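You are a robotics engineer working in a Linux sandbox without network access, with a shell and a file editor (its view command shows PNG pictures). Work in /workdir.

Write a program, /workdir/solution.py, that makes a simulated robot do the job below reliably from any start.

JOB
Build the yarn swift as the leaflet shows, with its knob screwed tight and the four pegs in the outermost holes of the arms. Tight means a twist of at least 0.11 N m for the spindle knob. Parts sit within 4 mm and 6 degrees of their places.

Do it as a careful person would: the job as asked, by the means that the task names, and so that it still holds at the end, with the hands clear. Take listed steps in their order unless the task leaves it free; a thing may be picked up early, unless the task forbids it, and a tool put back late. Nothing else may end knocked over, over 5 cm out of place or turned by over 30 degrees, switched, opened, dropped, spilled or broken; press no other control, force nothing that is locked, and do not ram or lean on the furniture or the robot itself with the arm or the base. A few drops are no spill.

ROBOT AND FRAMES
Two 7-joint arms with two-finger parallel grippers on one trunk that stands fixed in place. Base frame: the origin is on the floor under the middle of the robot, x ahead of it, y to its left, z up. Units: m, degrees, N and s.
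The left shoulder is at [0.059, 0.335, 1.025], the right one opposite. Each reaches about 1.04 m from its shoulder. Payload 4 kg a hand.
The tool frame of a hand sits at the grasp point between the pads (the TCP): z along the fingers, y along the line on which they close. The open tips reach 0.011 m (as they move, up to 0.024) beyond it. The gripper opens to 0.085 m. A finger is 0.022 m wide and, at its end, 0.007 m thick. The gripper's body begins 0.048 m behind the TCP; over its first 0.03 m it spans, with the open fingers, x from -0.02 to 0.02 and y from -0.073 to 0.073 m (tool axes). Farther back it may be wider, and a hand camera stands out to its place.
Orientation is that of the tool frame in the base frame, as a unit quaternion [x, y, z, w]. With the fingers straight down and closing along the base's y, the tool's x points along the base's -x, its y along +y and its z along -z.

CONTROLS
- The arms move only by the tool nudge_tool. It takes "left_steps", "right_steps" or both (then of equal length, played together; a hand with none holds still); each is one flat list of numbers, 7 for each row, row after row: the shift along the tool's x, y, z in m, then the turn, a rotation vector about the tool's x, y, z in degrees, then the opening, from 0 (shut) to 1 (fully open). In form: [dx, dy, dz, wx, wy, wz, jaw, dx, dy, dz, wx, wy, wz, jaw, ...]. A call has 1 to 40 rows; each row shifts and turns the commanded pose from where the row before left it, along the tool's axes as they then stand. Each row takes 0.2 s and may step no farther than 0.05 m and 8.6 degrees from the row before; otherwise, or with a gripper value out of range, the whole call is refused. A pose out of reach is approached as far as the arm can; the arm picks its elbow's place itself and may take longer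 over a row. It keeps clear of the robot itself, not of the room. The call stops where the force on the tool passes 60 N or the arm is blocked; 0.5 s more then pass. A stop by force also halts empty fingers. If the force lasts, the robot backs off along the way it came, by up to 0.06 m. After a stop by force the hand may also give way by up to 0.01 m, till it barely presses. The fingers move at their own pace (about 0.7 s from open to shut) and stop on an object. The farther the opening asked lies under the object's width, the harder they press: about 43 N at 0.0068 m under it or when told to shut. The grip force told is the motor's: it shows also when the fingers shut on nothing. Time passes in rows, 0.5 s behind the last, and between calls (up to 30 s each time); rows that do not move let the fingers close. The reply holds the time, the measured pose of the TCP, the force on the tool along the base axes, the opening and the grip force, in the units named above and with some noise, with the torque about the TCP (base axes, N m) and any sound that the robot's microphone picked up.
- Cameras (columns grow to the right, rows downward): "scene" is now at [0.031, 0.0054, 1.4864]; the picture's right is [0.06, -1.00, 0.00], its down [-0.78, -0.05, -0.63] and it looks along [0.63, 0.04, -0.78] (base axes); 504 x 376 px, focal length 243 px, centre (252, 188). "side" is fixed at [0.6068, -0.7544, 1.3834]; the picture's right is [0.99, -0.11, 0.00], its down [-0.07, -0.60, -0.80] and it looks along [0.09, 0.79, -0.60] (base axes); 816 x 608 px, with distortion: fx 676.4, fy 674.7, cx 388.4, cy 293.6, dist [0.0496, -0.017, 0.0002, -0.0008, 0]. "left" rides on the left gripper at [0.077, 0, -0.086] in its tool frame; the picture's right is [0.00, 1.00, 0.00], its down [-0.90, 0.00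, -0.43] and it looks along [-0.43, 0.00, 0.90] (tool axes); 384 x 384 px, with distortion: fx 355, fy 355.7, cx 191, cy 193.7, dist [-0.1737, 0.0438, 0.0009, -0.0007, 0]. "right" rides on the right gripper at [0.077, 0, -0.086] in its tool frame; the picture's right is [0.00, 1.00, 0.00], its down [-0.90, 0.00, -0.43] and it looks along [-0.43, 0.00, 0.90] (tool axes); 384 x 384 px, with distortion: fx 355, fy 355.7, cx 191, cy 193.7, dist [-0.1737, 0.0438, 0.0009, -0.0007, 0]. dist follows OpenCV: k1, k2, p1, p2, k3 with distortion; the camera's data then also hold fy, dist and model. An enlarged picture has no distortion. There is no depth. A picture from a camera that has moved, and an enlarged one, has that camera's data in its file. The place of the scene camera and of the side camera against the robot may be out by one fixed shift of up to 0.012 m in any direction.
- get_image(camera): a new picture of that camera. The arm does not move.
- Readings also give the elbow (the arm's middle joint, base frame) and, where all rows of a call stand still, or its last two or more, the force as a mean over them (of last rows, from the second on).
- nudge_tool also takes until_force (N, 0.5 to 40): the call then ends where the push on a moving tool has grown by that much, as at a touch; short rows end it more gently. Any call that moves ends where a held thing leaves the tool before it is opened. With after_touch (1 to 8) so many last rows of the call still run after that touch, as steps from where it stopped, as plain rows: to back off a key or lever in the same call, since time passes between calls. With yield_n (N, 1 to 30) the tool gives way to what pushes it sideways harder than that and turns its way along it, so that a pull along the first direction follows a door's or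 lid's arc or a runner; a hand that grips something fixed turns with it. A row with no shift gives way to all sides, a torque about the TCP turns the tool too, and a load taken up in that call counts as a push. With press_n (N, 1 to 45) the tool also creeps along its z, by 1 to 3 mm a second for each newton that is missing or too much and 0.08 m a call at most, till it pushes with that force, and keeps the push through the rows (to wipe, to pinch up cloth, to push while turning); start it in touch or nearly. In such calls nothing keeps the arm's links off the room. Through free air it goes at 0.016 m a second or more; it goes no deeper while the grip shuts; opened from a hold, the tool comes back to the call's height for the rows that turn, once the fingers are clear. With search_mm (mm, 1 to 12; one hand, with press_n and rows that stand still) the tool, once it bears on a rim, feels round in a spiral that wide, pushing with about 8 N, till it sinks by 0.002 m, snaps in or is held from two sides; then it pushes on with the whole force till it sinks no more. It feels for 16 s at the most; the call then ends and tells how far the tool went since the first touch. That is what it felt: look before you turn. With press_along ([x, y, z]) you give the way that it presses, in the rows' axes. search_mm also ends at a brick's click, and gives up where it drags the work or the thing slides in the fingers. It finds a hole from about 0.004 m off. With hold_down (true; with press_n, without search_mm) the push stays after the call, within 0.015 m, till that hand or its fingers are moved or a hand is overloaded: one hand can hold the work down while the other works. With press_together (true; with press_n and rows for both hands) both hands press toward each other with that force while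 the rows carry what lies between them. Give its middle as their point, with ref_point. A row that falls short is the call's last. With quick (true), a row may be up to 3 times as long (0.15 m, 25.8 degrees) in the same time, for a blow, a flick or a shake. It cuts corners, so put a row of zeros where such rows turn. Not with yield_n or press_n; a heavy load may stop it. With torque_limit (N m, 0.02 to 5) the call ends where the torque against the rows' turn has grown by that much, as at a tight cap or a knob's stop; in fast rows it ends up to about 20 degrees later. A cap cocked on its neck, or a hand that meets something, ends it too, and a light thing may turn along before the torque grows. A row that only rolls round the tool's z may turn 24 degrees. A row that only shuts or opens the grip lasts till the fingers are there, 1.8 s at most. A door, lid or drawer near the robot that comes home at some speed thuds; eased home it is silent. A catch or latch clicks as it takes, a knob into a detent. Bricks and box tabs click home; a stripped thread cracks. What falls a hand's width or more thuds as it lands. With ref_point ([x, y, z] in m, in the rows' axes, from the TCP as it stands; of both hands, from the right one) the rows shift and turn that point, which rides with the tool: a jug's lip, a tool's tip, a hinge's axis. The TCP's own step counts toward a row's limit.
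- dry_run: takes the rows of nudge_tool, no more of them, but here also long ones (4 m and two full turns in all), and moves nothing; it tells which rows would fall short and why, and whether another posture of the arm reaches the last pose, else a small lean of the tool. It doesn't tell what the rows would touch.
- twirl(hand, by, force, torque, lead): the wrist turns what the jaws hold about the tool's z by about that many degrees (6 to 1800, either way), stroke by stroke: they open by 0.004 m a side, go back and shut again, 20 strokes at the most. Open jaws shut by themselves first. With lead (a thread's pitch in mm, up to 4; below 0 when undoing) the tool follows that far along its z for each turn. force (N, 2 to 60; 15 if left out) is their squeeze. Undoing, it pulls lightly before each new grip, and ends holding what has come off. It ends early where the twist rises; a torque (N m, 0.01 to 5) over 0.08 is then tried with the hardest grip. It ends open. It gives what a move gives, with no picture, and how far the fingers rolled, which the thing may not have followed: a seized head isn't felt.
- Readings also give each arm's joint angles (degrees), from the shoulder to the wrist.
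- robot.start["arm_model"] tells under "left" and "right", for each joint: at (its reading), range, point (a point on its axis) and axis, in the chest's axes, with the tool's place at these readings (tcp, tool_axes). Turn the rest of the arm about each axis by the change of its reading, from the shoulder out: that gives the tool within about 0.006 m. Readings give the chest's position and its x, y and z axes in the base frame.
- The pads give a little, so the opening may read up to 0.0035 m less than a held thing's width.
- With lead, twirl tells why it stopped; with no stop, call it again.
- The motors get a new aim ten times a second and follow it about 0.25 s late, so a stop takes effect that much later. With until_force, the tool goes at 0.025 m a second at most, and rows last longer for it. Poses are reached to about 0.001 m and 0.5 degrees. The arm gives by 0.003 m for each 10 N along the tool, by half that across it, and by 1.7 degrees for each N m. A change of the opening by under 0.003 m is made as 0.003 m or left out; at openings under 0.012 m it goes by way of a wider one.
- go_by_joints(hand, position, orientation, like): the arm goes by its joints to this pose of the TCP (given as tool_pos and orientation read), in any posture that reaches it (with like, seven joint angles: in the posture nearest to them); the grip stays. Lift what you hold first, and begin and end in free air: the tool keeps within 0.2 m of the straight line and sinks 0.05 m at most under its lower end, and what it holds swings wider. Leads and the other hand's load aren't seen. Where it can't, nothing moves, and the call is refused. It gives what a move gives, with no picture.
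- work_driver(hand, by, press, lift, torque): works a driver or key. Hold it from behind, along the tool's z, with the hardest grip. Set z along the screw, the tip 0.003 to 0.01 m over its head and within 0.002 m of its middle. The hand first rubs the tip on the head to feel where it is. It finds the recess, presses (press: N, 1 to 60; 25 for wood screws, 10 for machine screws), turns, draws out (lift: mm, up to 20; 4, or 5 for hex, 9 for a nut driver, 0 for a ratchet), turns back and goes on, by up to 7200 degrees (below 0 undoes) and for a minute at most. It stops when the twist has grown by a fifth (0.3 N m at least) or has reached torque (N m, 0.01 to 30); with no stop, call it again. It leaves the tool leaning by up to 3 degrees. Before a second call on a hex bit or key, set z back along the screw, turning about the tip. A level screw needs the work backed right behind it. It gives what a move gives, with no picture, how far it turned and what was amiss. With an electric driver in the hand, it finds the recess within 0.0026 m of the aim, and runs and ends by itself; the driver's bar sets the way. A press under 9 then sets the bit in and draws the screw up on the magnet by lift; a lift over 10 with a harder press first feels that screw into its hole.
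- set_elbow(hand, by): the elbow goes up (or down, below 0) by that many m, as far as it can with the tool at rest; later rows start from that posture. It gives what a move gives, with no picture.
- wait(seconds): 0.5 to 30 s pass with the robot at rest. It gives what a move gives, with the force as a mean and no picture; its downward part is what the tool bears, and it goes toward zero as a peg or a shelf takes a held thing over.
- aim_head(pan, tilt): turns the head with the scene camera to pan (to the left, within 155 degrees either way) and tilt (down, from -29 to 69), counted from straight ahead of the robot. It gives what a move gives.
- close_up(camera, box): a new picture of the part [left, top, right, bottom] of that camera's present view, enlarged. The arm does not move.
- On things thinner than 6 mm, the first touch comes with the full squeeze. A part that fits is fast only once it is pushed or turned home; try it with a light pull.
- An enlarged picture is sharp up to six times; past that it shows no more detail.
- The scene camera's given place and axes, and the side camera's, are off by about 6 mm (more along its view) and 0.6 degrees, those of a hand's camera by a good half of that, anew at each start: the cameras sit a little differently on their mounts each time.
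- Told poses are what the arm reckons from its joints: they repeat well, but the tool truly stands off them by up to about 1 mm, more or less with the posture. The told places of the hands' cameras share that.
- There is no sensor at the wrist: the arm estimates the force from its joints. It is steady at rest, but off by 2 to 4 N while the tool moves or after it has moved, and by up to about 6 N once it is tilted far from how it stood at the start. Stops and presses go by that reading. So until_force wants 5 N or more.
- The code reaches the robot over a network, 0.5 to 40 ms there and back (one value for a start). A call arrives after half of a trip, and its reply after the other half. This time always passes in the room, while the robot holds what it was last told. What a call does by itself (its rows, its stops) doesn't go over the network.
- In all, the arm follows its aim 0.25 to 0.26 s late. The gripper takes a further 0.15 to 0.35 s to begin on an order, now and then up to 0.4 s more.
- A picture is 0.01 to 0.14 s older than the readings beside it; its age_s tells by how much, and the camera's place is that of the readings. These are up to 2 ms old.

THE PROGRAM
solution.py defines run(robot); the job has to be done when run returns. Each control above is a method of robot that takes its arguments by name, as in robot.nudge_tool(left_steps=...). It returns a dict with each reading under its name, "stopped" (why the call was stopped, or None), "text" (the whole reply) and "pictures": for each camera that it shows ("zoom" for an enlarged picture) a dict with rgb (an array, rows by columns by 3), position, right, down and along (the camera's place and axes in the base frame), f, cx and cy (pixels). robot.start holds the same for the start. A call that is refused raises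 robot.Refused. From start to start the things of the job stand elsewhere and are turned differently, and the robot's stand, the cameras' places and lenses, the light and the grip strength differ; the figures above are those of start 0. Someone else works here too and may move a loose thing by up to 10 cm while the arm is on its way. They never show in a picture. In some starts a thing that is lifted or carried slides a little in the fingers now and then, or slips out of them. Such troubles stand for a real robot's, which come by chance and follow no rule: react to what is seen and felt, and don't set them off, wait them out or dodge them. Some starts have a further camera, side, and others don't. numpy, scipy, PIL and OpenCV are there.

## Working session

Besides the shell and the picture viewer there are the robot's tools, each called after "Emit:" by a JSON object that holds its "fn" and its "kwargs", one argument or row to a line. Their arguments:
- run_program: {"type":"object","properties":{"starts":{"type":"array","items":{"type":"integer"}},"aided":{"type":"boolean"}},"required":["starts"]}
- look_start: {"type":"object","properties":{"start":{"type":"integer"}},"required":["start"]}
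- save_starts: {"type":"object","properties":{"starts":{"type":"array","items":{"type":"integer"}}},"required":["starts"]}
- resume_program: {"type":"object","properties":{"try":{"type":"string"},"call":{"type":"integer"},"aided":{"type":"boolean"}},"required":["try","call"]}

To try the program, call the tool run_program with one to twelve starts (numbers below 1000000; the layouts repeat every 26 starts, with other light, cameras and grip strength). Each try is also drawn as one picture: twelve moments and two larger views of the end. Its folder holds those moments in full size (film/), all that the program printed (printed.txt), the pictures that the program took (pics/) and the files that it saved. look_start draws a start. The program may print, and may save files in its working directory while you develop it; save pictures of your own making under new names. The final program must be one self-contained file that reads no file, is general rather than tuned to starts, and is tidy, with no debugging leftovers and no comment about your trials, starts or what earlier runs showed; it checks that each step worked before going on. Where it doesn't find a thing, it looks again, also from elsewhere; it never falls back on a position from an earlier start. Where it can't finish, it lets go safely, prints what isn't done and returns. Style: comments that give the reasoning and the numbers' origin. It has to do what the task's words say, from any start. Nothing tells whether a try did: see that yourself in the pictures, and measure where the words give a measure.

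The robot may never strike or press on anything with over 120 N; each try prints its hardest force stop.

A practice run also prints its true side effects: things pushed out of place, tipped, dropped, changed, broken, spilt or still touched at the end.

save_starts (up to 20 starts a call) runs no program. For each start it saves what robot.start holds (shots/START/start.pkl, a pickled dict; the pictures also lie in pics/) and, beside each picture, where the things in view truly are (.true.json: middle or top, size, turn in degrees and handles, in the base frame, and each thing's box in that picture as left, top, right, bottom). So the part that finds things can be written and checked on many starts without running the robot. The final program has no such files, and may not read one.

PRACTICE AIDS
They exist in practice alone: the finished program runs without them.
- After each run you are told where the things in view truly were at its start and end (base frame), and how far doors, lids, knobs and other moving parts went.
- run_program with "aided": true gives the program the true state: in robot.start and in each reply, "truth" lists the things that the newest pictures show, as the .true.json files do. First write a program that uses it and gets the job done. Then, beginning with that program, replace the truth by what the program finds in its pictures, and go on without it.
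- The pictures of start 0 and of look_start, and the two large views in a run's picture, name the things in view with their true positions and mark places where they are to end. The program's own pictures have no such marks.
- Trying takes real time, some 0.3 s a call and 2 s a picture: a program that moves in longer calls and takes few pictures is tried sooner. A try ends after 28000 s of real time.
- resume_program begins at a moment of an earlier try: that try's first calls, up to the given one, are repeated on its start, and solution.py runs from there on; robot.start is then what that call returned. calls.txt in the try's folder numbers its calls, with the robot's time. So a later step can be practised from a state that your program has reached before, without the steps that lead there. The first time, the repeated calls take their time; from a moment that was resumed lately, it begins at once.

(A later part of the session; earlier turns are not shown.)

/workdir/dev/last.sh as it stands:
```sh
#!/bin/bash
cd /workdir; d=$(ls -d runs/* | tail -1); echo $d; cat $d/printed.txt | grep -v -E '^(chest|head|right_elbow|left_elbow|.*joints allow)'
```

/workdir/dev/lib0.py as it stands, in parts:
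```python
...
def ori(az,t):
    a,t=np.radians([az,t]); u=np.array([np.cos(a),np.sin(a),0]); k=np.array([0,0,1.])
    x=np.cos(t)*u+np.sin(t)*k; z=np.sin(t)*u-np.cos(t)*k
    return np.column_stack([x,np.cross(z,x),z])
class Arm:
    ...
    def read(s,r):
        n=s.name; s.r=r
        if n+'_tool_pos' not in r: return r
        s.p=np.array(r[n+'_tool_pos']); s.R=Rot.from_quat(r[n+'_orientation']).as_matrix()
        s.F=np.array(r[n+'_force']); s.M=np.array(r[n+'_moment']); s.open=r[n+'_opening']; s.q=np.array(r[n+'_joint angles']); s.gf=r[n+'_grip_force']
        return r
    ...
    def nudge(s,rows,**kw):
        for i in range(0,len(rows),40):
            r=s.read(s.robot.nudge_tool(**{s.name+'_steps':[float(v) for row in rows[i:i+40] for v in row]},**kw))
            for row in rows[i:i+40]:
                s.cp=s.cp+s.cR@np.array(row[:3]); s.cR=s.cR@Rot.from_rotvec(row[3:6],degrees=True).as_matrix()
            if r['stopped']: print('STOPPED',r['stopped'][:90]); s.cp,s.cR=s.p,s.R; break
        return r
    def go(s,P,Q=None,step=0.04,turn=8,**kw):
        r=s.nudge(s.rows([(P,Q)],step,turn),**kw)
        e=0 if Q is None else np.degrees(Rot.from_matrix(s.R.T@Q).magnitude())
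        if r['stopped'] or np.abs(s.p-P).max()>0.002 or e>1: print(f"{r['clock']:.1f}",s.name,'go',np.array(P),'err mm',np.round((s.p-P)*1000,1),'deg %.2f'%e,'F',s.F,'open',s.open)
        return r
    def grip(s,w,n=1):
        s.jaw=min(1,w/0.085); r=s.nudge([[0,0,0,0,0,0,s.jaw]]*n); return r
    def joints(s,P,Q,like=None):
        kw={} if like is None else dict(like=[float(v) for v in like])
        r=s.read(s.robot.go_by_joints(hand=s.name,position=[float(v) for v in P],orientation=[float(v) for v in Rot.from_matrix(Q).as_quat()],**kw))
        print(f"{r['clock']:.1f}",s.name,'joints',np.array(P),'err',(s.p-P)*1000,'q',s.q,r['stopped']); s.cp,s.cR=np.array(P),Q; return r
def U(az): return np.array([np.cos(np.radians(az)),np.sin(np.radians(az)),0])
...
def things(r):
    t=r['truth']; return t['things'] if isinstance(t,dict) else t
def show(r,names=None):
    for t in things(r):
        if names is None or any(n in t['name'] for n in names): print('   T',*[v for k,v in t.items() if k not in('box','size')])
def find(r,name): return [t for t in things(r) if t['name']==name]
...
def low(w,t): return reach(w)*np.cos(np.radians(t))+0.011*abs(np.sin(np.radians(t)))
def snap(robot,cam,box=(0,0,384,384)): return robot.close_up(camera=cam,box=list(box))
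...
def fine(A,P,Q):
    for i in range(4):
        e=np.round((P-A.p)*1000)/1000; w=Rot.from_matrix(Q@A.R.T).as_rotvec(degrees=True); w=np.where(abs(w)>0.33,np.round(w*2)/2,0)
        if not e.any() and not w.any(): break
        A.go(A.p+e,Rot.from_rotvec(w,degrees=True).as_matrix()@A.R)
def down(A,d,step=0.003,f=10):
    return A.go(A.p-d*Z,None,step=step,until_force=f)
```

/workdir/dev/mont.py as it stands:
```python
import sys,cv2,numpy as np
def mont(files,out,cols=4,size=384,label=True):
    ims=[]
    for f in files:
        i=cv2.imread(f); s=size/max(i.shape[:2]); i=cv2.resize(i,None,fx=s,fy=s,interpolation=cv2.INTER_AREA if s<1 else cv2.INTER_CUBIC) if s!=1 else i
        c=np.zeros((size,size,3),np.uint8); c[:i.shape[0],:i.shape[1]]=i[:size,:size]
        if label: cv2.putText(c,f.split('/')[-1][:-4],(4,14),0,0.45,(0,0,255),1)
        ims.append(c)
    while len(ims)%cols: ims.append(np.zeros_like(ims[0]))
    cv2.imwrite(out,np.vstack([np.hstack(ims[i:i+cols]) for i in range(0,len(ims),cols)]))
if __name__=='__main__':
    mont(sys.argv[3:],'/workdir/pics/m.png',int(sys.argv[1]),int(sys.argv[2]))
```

Emit:
{"fn": "resume_program", "kwargs": {
  "try": "010_start0",
  "call": 157,
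  "aided": true
}}

```text
start 0: the program ran to its end; ended at 403 s after 27 calls; force stops 0; side effects: ys peg1 is still touched; picture: runs/011_start0/film.png
truly, at the start (base frame, m): spindle foot middle [0.678, -0.037, 0.789], turned 156.0 degrees; cross foot middle [0.69, 0.225, 0.758], turned 1.0 degrees; spindle spacer middle [0.536, -0.324, 0.755], turned 141.0 degrees; nylon washer middle [0.735, -0.335, 0.757], turned -90.0 degrees; nylon washer middle [0.795, -0.335, 0.757], turned -90.0 degrees; swift arm middle [0.688, 0.293, 0.755], turned 1.0 degrees; swift arm middle [0.687, 0.359, 0.755], turned 1.0 degrees; yarn peg middle [0.615, -0.255, 0.792], turned -90.0 degrees; yarn peg middle [0.672, -0.255, 0.792], turned -90.0 degrees; yarn peg middle [0.729, -0.255, 0.792], turned -90.0 degrees; yarn peg middle [0.786, -0.255, 0.792], turned -90.0 degrees; spindle knob middle [0.672, -0.335, 0.757], turned 0.0 degrees; arm board middle [0.688, 0.293, 0.743], turned -89.0 degrees; peg board middle [0.7, -0.295, 0.751], turned -90.0 degrees
truly, at the end (base frame, m): spindle foot middle [0.643, -0.009, 0.789], turned 91.0 degrees; cross foot middle [0.643, -0.009, 0.752], turned 0.0 degrees; spindle spacer middle [0.643, -0.009, 0.779], turned 158.0 degrees; nylon washer middle [0.643, -0.009, 0.797], turned -56.0 degrees; nylon washer middle [0.643, -0.009, 0.821], turned 152.0 degrees; swift arm middle [0.643, -0.009, 0.809], turned -47.0 degrees; swift arm middle [0.643, -0.009, 0.809], turned 43.0 degrees; yarn peg middle [0.53, -0.115, 0.867], turned -90.0 degrees; yarn peg middle [0.672, -0.255, 0.792], turned -90.0 degrees; yarn peg middle [0.729, -0.255, 0.792], turned -90.0 degrees; yarn peg middle [0.786, -0.255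, 0.792], turned -90.0 degrees; spindle knob middle [0.643, -0.009, 0.836], turned -135.0 degrees; arm board middle [0.688, 0.293, 0.743], turned -89.0 degrees; peg board middle [0.7, -0.295, 0.751], turned -90.0 degrees
   >> ['fingers rolled: 107.0', 'strokes: 3', 'stopped: the twist at the wrist rose to the torque asked for']
385.4 [ 0.6429 -0.0107  0.8611] [  34.    58.    16.2   47.2  -14.5   75.6 -101.6] 0.0443 [-0.1  0.6 -1.6] [-0.16 -0.26  0.08]
   T spindle foot [0.643, -0.009, 0.789] 91.0 0 [0.74, 0.838]
   T swift arm [0.643, -0.009, 0.809] -47.0 0 [0.8, 0.818]
   T swift arm [0.643, -0.009, 0.809] 43.0 180 [0.8, 0.818]
   T spindle knob [0.643, -0.009, 0.836] -135.0 0 [0.825, 0.847]
pull [ 0.6085 -0.2556  0.8374] [-0.1  0.3 -2.1]
pull [ 0.6096 -0.2556  0.8408] [ 0.5  0.2 -1.6]
pull [ 0.6094 -0.2555  0.8439] [ 0.   0.4 -1.6]
pull [ 0.6093 -0.2556  0.8462] [-0.2  1.1 -2.2]
   T yarn peg [0.615, -0.254, 0.912] -90.0 0 [0.867, 0.957]
   T yarn peg [0.672, -0.255, 0.792] -90.0 0 [0.747, 0.837]
   T yarn peg [0.729, -0.255, 0.792] -90.0 0 [0.747, 0.837]
   T yarn peg [0.786, -0.255, 0.792] -90.0 0 [0.747, 0.837]
   T peg board [0.7, -0.295, 0.751] -90.0 0 [0.74, 0.763]
   T yarn peg [0.53, -0.115, 0.867] -90.0 0 [0.822, 0.912]
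   T yarn peg [0.672, -0.255, 0.792] -90.0 0 [0.747, 0.837]
   T yarn peg [0.729, -0.255, 0.792] -90.0 0 [0.747, 0.837]
   T yarn peg [0.786, -0.255, 0.792] -90.0 0 [0.747, 0.837]
   T peg board [0.7, -0.295, 0.751] -90.0 0 [0.74, 0.763]
```

```bash
/workdir/dev/last.sh | head -12 | cut -c1-420; cd /workdir; python3 dev/mont.py 5 300 $(ls runs/011*/pics/*zoom.png | tail -10)
```

```text
runs/011_start0
   >> ['fingers rolled: 107.0', 'strokes: 3', 'stopped: the twist at the wrist rose to the torque asked for']
385.4 [ 0.6429 -0.0107  0.8611] [  34.    58.    16.2   47.2  -14.5   75.6 -101.6] 0.0443 [-0.1  0.6 -1.6] [-0.16 -0.26  0.08]
   T spindle foot [0.643, -0.009, 0.789] 91.0 0 [0.74, 0.838]
   T swift arm [0.643, -0.009, 0.809] -47.0 0 [0.8, 0.818]
   T swift arm [0.643, -0.009, 0.809] 43.0 180 [0.8, 0.818]
   T spindle knob [0.643, -0.009, 0.836] -135.0 0 [0.825, 0.847]
pull [ 0.6085 -0.2556  0.8374] [-0.1  0.3 -2.1]
pull [ 0.6096 -0.2556  0.8408] [ 0.5  0.2 -1.6]
pull [ 0.6094 -0.2555  0.8439] [ 0.   0.4 -1.6]
pull [ 0.6093 -0.2556  0.8462] [-0.2  1.1 -2.2]
   T yarn peg [0.615, -0.254, 0.912] -90.0 0 [0.867, 0.957]
```

View /workdir/pics/m.png

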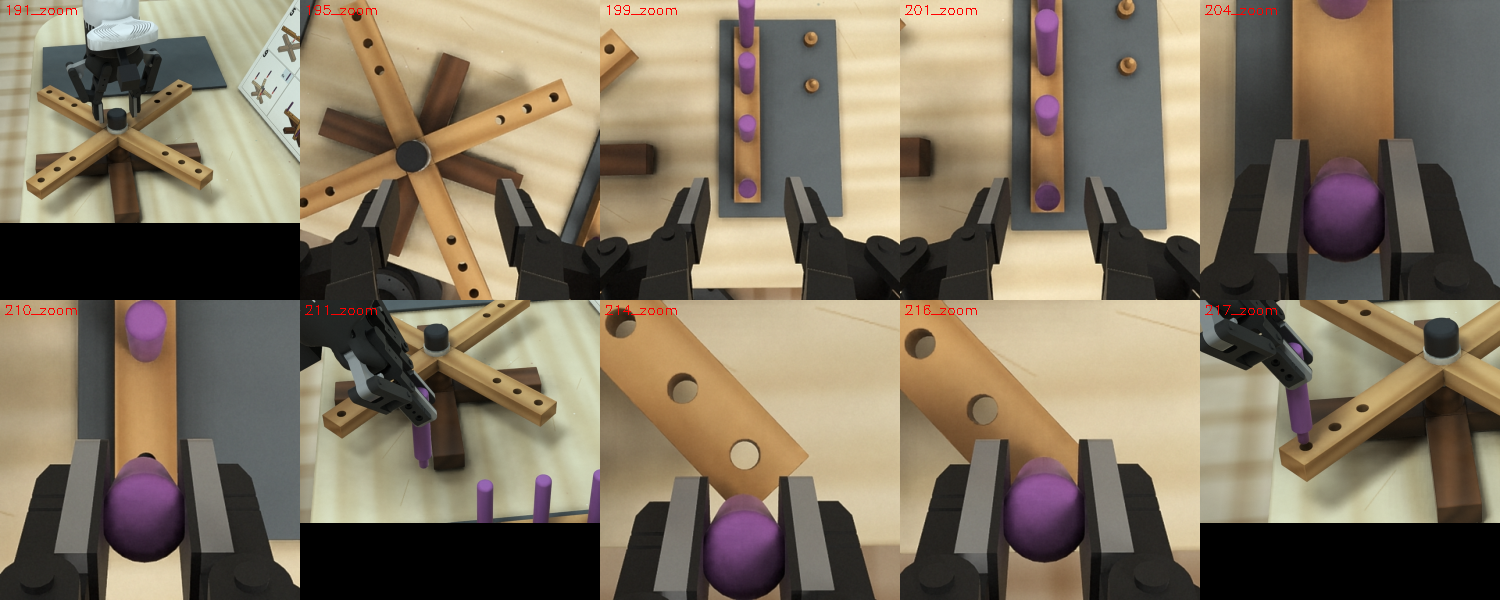

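```bash
cd /workdir; tail -2 runs/011_start0/calls.txt; cat > dev/e7.py <<'E'
def run(robot):
    L,R=Arm(robot,'left'),Arm(robot,'right')
    p0=R.p.copy(); Q=R.R
    for d in [(0,0),(1,0),(0,1),(1,1),(-1,0),(0,-1)]:
        fine(R,p0+np.array([*d,0])/1000,Q); r=down(R,0.024,step=0.002,f=6); print(d,R.p-p0,R.F)
        if p0[2]-R.p[2]>0.008: break
        R.go(R.p+0.004*Z)
    r=snap(robot,'side',[230,260,350,400]); show(r,['peg','swift arm'])
    for i in range(6):
        R.nudge([[*(R.R.T@[0,0,-0.001]),0,0,0,0],[0]*7,[0]*7]); print(R.p-p0,R.F)
    r=snap(robot,'side',[230,260,350,400]); show(r,['peg','swift arm'])
    R.grip(0.04); R.go(R.p+0.08*Z); snap(robot,'right');r=snap(robot,'side',[230,260,350,400]); show(r,['peg','swift arm'])
    # twist at which the base turns
    h=np.array([0.643,-0.009,0.854]); R.go([0.6,-0.08,0.97],ori(0,10)); R.grip(0.05); R.go(h+0.05*Z,ori(30,0)); fine(R,h+0.05*Z,ori(30,0)); R.go(h); fine(R,h,ori(30,0)); R.grip(0)
    print('M',R.M,R.F)
    for i in range(14):
        r=R.nudge([[0,0,0,0,0,1.5,0],[0]*7,[0]*7]); r2=robot.close_up(camera='side',box=[300,280,400,380]) if i%2 else None
        print(i,R.M,R.F,R.q[6],[(t['name'][-4:],t['yaw']) for t in things(r2) if t['name'] in('spindle knob','spindle foot','cross foot','swift arm')] if r2 else '', [k for k in r if 'sound' in k or 'heard' in k])
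E
cat dev/lib0.py dev/e7.py > solution.py
```

```text
183 403.4 s close_up
184 403.4 s close_up
```

Emit:
{"fn": "resume_program", "kwargs": {
  "try": "011_start0",
  "call": 182,
  "aided": true
}}

```text
start 0: the program ran to its end; ended at 442 s after 45 calls; force stops 0; side effects: ys knob is still touched; picture: runs/012_start0/film.png
truly, at the start (base frame, m): spindle foot middle [0.678, -0.037, 0.789], turned 156.0 degrees; cross foot middle [0.69, 0.225, 0.758], turned 1.0 degrees; spindle spacer middle [0.536, -0.324, 0.755], turned 141.0 degrees; nylon washer middle [0.735, -0.335, 0.757], turned -90.0 degrees; nylon washer middle [0.795, -0.335, 0.757], turned -90.0 degrees; swift arm middle [0.688, 0.293, 0.755], turned 1.0 degrees; swift arm middle [0.687, 0.359, 0.755], turned 1.0 degrees; yarn peg middle [0.615, -0.255, 0.792], turned -90.0 degrees; yarn peg middle [0.672, -0.255, 0.792], turned -90.0 degrees; yarn peg middle [0.729, -0.255, 0.792], turned -90.0 degrees; yarn peg middle [0.786, -0.255, 0.792], turned -90.0 degrees; spindle knob middle [0.672, -0.335, 0.757], turned 0.0 degrees; arm board middle [0.688, 0.293, 0.743], turned -89.0 degrees; peg board middle [0.7, -0.295, 0.751], turned -90.0 degrees
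truly, at the end (base frame, m): spindle foot middle [0.642, -0.01, 0.789], turned 76.0 degrees; cross foot middle [0.642, -0.01, 0.752], turned -13.0 degrees; spindle spacer middle [0.643, -0.01, 0.779], turned 145.0 degrees; nylon washer middle [0.643, -0.009, 0.797], turned -65.0 degrees; nylon washer middle [0.642, -0.01, 0.821], turned 158.0 degrees; swift arm middle [0.642, -0.01, 0.809], turned -38.0 degrees; swift arm middle [0.642, -0.01, 0.809], turned 52.0 degrees; yarn peg middle [0.176, -0.092, 0.054], turned 77.0 degrees; yarn peg middle [0.672, -0.255, 0.792], turned -90.0 degrees; yarn peg middle [0.729, -0.255, 0.792], turned -90.0 degrees; yarn peg middle [0.786, -0.255, 0.792], turned -90.0 degrees; spindle knob middle [0.642, -0.01, 0.836], turned -155.0 degrees; arm board middle [0.688, 0.293, 0.743], turned -89.0 degrees; peg board middle [0.7, -0.295, 0.751], turned -90.0 degrees; swift leaflet middle [1.023, 0.003, 0.873], turned -78.0 degrees
rn peg [0.786, -0.255, 0.792] -90.0 0 [0.747, 0.837]
   T peg board [0.7, -0.295, 0.751] -90.0 0 [0.74, 0.763]
[-0.0002  0.0004 -0.025 ] [ 0.5  1.2 -1.9]
[-0.0002  0.0005 -0.0259] [ 0.1  1.2 -1.2]
[-0.0005  0.0005 -0.0268] [ 0.4  1.3 -0.9]
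[-0.0005  0.0005 -0.0276] [0.3 1.3 0. ]
[-0.0001  0.0004 -0.0282] [0.4 1.3 0.2]
[-0.0004  0.0004 -0.029 ] [0.2 1.1 1.7]
   T swift arm [0.643, -0.009, 0.809] -47.0 0 [0.799, 0.819]
   T swift arm [0.643, -0.01, 0.81] 43.0 176 [0.788, 0.831]
   T yarn peg [0.529, -0.115, 0.838] -90.0 0 [0.793, 0.883]
   T yarn peg [0.672, -0.255, 0.792] -90.0 0 [0.747, 0.837]
   T yarn peg [0.729, -0.255, 0.792] -90.0 0 [0.747, 0.837]
   T yarn peg [0.786, -0.255, 0.792] -90.0 0 [0.747, 0.837]
   T peg board [0.7, -0.295, 0.751] -90.0 0 [0.74, 0.763]
   T swift arm [0.643, -0.009, 0.809] -29.0 0 [0.8, 0.818]
   T swift arm [0.643, -0.01, 0.809] 62.0 180 [0.799, 0.819]
   T yarn peg [0.176, -0.092, 0.054] 77.0 90 [0.044, 0.064]
   T yarn peg [0.672, -0.255, 0.792] -90.0 0 [0.747, 0.837]
   T yarn peg [0.729, -0.255, 0.792] -90.0 0 [0.747, 0.837]
   T yarn peg [0.786, -0.255, 0.792] -90.0 0 [0.747, 0.837]
   T peg board [0.7, -0.295, 0.751] -90.0 0 [0.74, 0.763]
M [-0.17 -0.13 -0.09] [-0.7  0.8 -1.9]
0 [-0.29 -0.12  0.38] [-0.5  0.9 -1.9] -1.9  []
1 [-0.15 -0.17  0.15] [-1.   0.6 -2.2] -3.2 [('foot', 90.0), ('foot', 0.0), (' arm', -29.0), (' arm', 62.0), ('knob', -138.0)] []
2 [-0.1  -0.19  0.34] [-0.8  0.6 -2. ] -4.5  []
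3 [-0.14 -0.26  0.3 ] [-1.   0.7 -1.6] -6.0 [('foot', 89.0), ('foot', 0.0), (' arm', -29.0), (' arm', 62.0), ('knob', -141.0)] []
4 [-0.22 -0.19  0.41] [-0.9  0.4 -1. ] -7.1  []
5 [-0.09 -0.17  0.51] [-0.7 -0.2 -0.7] -8.4 [('foot', 87.0), ('foot', -1.0), (' arm', -29.0), (' arm', 61.0), ('knob', -143.0)] []
6 [-0.09 -0.09  0.56] [-0.4 -0.2 -1.4] -9.7  []
7 [-0.09 -0.08  0.28] [ 0.   1.4 -0.7] -11.2 [('foot', 85.0), ('foot', -4.0), (' arm', -31.0), (' arm', 60.0), ('knob', -146.0)] []
8 [-0.03 -0.13  0.27] [-0.1 -1.1 -0.6] -12.7  []
9 [-0.12 -0.13  0.21] [ 1.1  1.9 -0.4] -14.2 [('foot', 82.0), ('foot', -7.0), (' arm', -34.0), (' arm', 57.0), ('knob', -149.0)] []
10 [-0.29 -0.13  0.5 ] [-0.5  1.1 -0.1] -15.2  []
11 [ 0.05 -0.19  0.36] [-1.  -0.9  0.2] -16.7 [('foot', 79.0), ('foot', -10.0), (' arm', -36.0), (' arm', 55.0), ('knob', -152.0)] []
12 [-0.13 -0.45  0.28] [-0.3  2.4 -0.6] -18.2  []
13 [-0.15 -0.15  0.07] [-2.1 -0.6  0. ] -19.5 [('foot', 76.0), ('foot', -13.0), (' arm', -38.0), (' arm', 52.0), ('knob', -155.0)] []
```

```bash
/workdir/dev/last.sh | grep -v -E '792\]|board' | head -28| cut -c1-200
```

```text
runs/012_start0
(0, 0) [-0.0002  0.0006 -0.024 ] [ 0.6  1.2 -1.3]
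   T swift arm [0.643, -0.009, 0.809] -47.0 0 [0.8, 0.818]
   T swift arm [0.643, -0.01, 0.809] 43.0 178 [0.794, 0.824]
   T yarn peg [0.529, -0.114, 0.843] -90.0 0 [0.798, 0.888]
[-0.0002  0.0004 -0.025 ] [ 0.5  1.2 -1.9]
[-0.0002  0.0005 -0.0259] [ 0.1  1.2 -1.2]
[-0.0005  0.0005 -0.0268] [ 0.4  1.3 -0.9]
[-0.0005  0.0005 -0.0276] [0.3 1.3 0. ]
[-0.0001  0.0004 -0.0282] [0.4 1.3 0.2]
[-0.0004  0.0004 -0.029 ] [0.2 1.1 1.7]
   T swift arm [0.643, -0.009, 0.809] -47.0 0 [0.799, 0.819]
   T swift arm [0.643, -0.01, 0.81] 43.0 176 [0.788, 0.831]
   T yarn peg [0.529, -0.115, 0.838] -90.0 0 [0.793, 0.883]
   T swift arm [0.643, -0.009, 0.809] -29.0 0 [0.8, 0.818]
   T swift arm [0.643, -0.01, 0.809] 62.0 180 [0.799, 0.819]
   T yarn peg [0.176, -0.092, 0.054] 77.0 90 [0.044, 0.064]
M [-0.17 -0.13 -0.09] [-0.7  0.8 -1.9]
0 [-0.29 -0.12  0.38] [-0.5  0.9 -1.9] -1.9  []
1 [-0.15 -0.17  0.15] [-1.   0.6 -2.2] -3.2 [('foot', 90.0), ('foot', 0.0), (' arm', -29.0), (' arm', 62.0), ('knob', -138.0)] []
2 [-0.1  -0.19  0.34] [-0.8  0.6 -2. ] -4.5  []
3 [-0.14 -0.26  0.3 ] [-1.   0.7 -1.6] -6.0 [('foot', 89.0), ('foot', 0.0), (' arm', -29.0), (' arm', 62.0), ('knob', -141.0)] []
4 [-0.22 -0.19  0.41] [-0.9  0.4 -1. ] -7.1  []
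5 [-0.09 -0.17  0.51] [-0.7 -0.2 -0.7] -8.4 [('foot', 87.0), ('foot', -1.0), (' arm', -29.0), (' arm', 61.0), ('knob', -143.0)] []
6 [-0.09 -0.09  0.56] [-0.4 -0.2 -1.4] -9.7  []
7 [-0.09 -0.08  0.28] [ 0.   1.4 -0.7] -11.2 [('foot', 85.0), ('foot', -4.0), (' arm', -31.0), (' arm', 60.0), ('knob', -146.0)] []
8 [-0.03 -0.13  0.27] [-0.1 -1.1 -0.6] -12.7  []
9 [-0.12 -0.13  0.21] [ 1.1  1.9 -0.4] -14.2 [('foot', 82.0), ('foot', -7.0), (' arm', -34.0), (' arm', 57.0), ('knob', -149.0)] []
```

```bash
cd /workdir; sed -n '183,198p' runs/012_start0/calls.txt | tr '\n' ';'; ls runs/012_start0/film; python3 dev/mont.py 4 380 $(ls runs/012*/pics/*zoom.png | tail -11 | head -4)
```

```text
183 406.5 s nudge_tool;184 406.6 s close_up;185 407.7 s nudge_tool;186 408.8 s nudge_tool;187 410.0 s nudge_tool;188 411.1 s nudge_tool;189 412.2 s nudge_tool;190 413.3 s nudge_tool;191 413.3 s close_up;192 414.5 s nudge_tool;193 415.6 s nudge_tool;194 415.6 s close_up;195 415.6 s close_up;196 416.9 s nudge_tool;197 418.1 s nudge_tool;198 419.6 s nudge_tool;00_308s.png
01_308s.png
02_369s.png
03_369s.png
04_390s.png
05_390s.png
06_411s.png
07_411s.png
08_433s.png
09_433s.png
10_442s.png
11_442s.png
```

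View /workdir/pics/m.png

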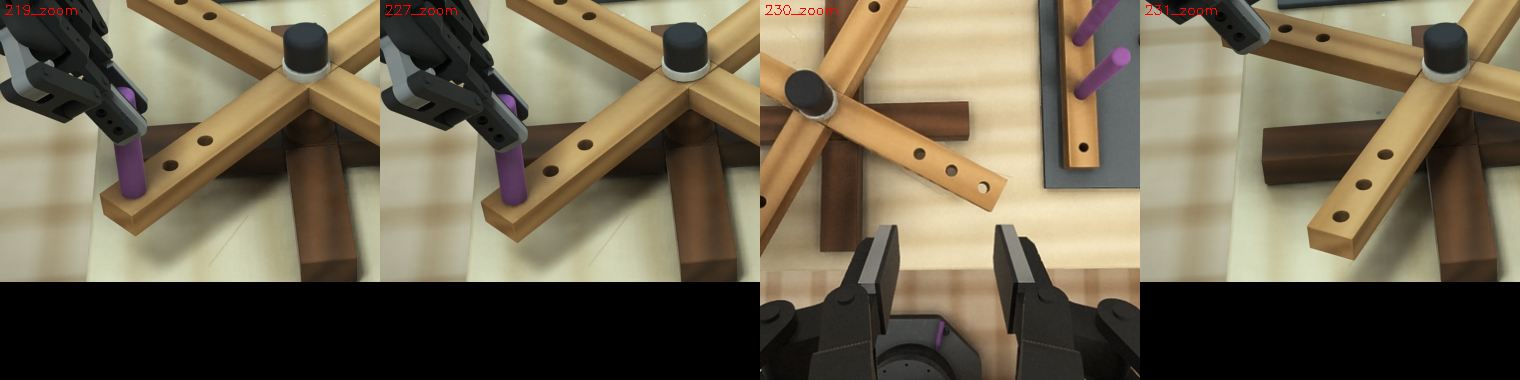

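```bash
cd /workdir; cat > dev/e8.py <<'E'
import pickle
LOG=[]
def run(robot):
    try: main(robot)
    finally: pickle.dump(LOG,open('log.pkl','wb'))
def main(robot):
    L,R=Arm(robot,'left'),Arm(robot,'right'); known={}
    def pic(A,tag,box=(0,0,384,384)):
        r=snap(robot,A.name,box); LOG.append(dict(tag=tag,hand=A.name,pic=r['pictures']['zoom'],p=A.p,R=A.R,open=A.open,truth=things(r),clock=A.r['clock'])); return r
    def near(r,name,c):
        ts=find(r,name)
        return min(ts,key=lambda t:np.linalg.norm(np.array(t['centre'])-c)) if ts else None
    like=[0,20,0,100,0,35,0]
    L.joints([0.62,0.3,1.0],ori(0,25),like); R.joints([0.62,-0.3,1.0],ori(0,25),like)
    all_=[]
    for A,sg in((L,1),(R,-1)):
        A.go([0.65,0.3*sg,1.03],ori(0,25)); all_+=things(pic(A,'over'))
        A.go([0.66,0.06*sg,1.0],ori(-20*sg,30)); all_+=things(pic(A,'over'))
        for w in (0.05,0.02):
            A.grip(w); pic(A,'fingers',(64,128,320,384))
        A.grip(0.085); A.go([0.6,0.3*sg,1.0],ori(0,25))
    r=robot.get_image(camera='side'); all_=things(r)+all_
    def first(name,k=0): return [t for t in all_ if t['name']==name][k]
    def brief(t): return None if t is None else (t['centre'],t['yaw'],t['tilt'])
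    def rel(A,t):
        if t is None: return None
        return np.round(A.R.T@(np.array(t['centre'])-A.p)*1000).tolist(),t['tilt']
    def carry(A,t,w,off,tl,zf,bar=False,dest=None):
        name=t['name']
        for i in range(3):
            az=0
            if bar:
                az=(t['yaw']+90)%180-90
                if abs(az)>60: az=-abs(az)*np.sign(az)*-1 if (az<0)==(A is L) else az-180*np.sign(az)
            g=np.array(t['centre'])-off*U(az); g[2]=zf(t)
            A.go(g+0.12*Z,ori(az,tl)); r=pic(A,name+' far')
            if i==0: A.grip(w+0.02)
            t2=near(r,name,t['centre'])
            if t2 and np.linalg.norm(np.array(t2['centre'])-t['centre'])<0.003:
                A.go(g+0.04*Z); r=pic(A,name+' near'); t2=near(r,name,t['centre'])
                if t2 and np.linalg.norm(np.array(t2['centre'])-t['centre'])<0.003: break
                A.go(g+0.12*Z)
            if t2 is None: t2=near(robot.get_image(camera='side'),name,t['centre'])
            print('MOVED',name,brief(t),brief(t2),A.r['clock']); t=t2
        A.go(g,step=0.02); A.grip(0); r=pic(A,name+' gripped'); a=rel(A,near(r,name,t['centre']))
        if A.open<w-0.004: print('MISSED',name,brief(t),brief(near(r,name,t['centre']))); A.grip(w+0.02); A.go(g+0.13*Z); return
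        r=A.go(g+0.13*Z,step=0.03); st=r['stopped']; r=pic(A,name+' lifted'); b=rel(A,near(r,name,A.p))
        if not st:
            r=A.go([0.62,0.02 if A is L else -0.04,0.92],ori(-20 if A is L else 20,tl)); st=r['stopped']; r=pic(A,name+' carried',(0,0,384,384) if bar else (110,170,274,334))
        c=rel(A,near(r,name,A.p))
        print(name,a,b,c,A.open)
        if st or A.open<w-0.004:
            print('SLIPPED',name,A.p,A.r['text'].split('\n')[-2:]); A.read(robot.wait(seconds=1)); r=robot.get_image(camera='side'); print('   now',[brief(t) for t in find(r,name)]); A.jaw=0.6; A.go([A.p[0],A.p[1],0.95]); pic(A,name+' lost'); return
        if dest is not None: g=np.array([*dest,g[2]-t['foot_top_z'][0]+0.741])
        A.go(g+0.13*Z,ori(az,tl)); A.go(g+0.001*Z,step=0.02); A.grip(w+0.02); A.go(g+0.13*Z); pic(A,name+' put')
    t=first('spindle foot'); A=L if t['centre'][1]>-0.02 else R
    carry(A,t,0.036,0.06,25,lambda t:0.743+low(0.036,25),True); A.go([0.6,0.3 if A is L else -0.3,1.0],ori(0,25))
    carry(L,first('cross foot'),0.036,0.055,20,lambda t:0.749+low(0.036,20),True)
    for k in(0,1): carry(L,first('swift arm',k),0.03,0.055,20,lambda t:0.748+low(0.03,20),True)
    L.go([0.6,0.3,1.0],ori(0,25))
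    carry(R,first('spindle spacer'),0.034,0.006,30,lambda t:t['foot_top_z'][0]+0.012+low(0.034,30))
    carry(R,first('nylon washer'),0.032,0.006,33,lambda t:t['foot_top_z'][0]-0.003+low(0.032,33),dest=(0.62,-0.46))
    carry(R,first('spindle knob'),0.03,0,0,lambda t:t['foot_top_z'][0]+0.006+low(0.03,0))
    carry(R,first('yarn peg',1),0.016,0.006,22,lambda t:0.832,dest=(0.72,-0.47))
E
cat dev/lib0.py dev/e8.py > solution.py
```

```text
(no output)
```

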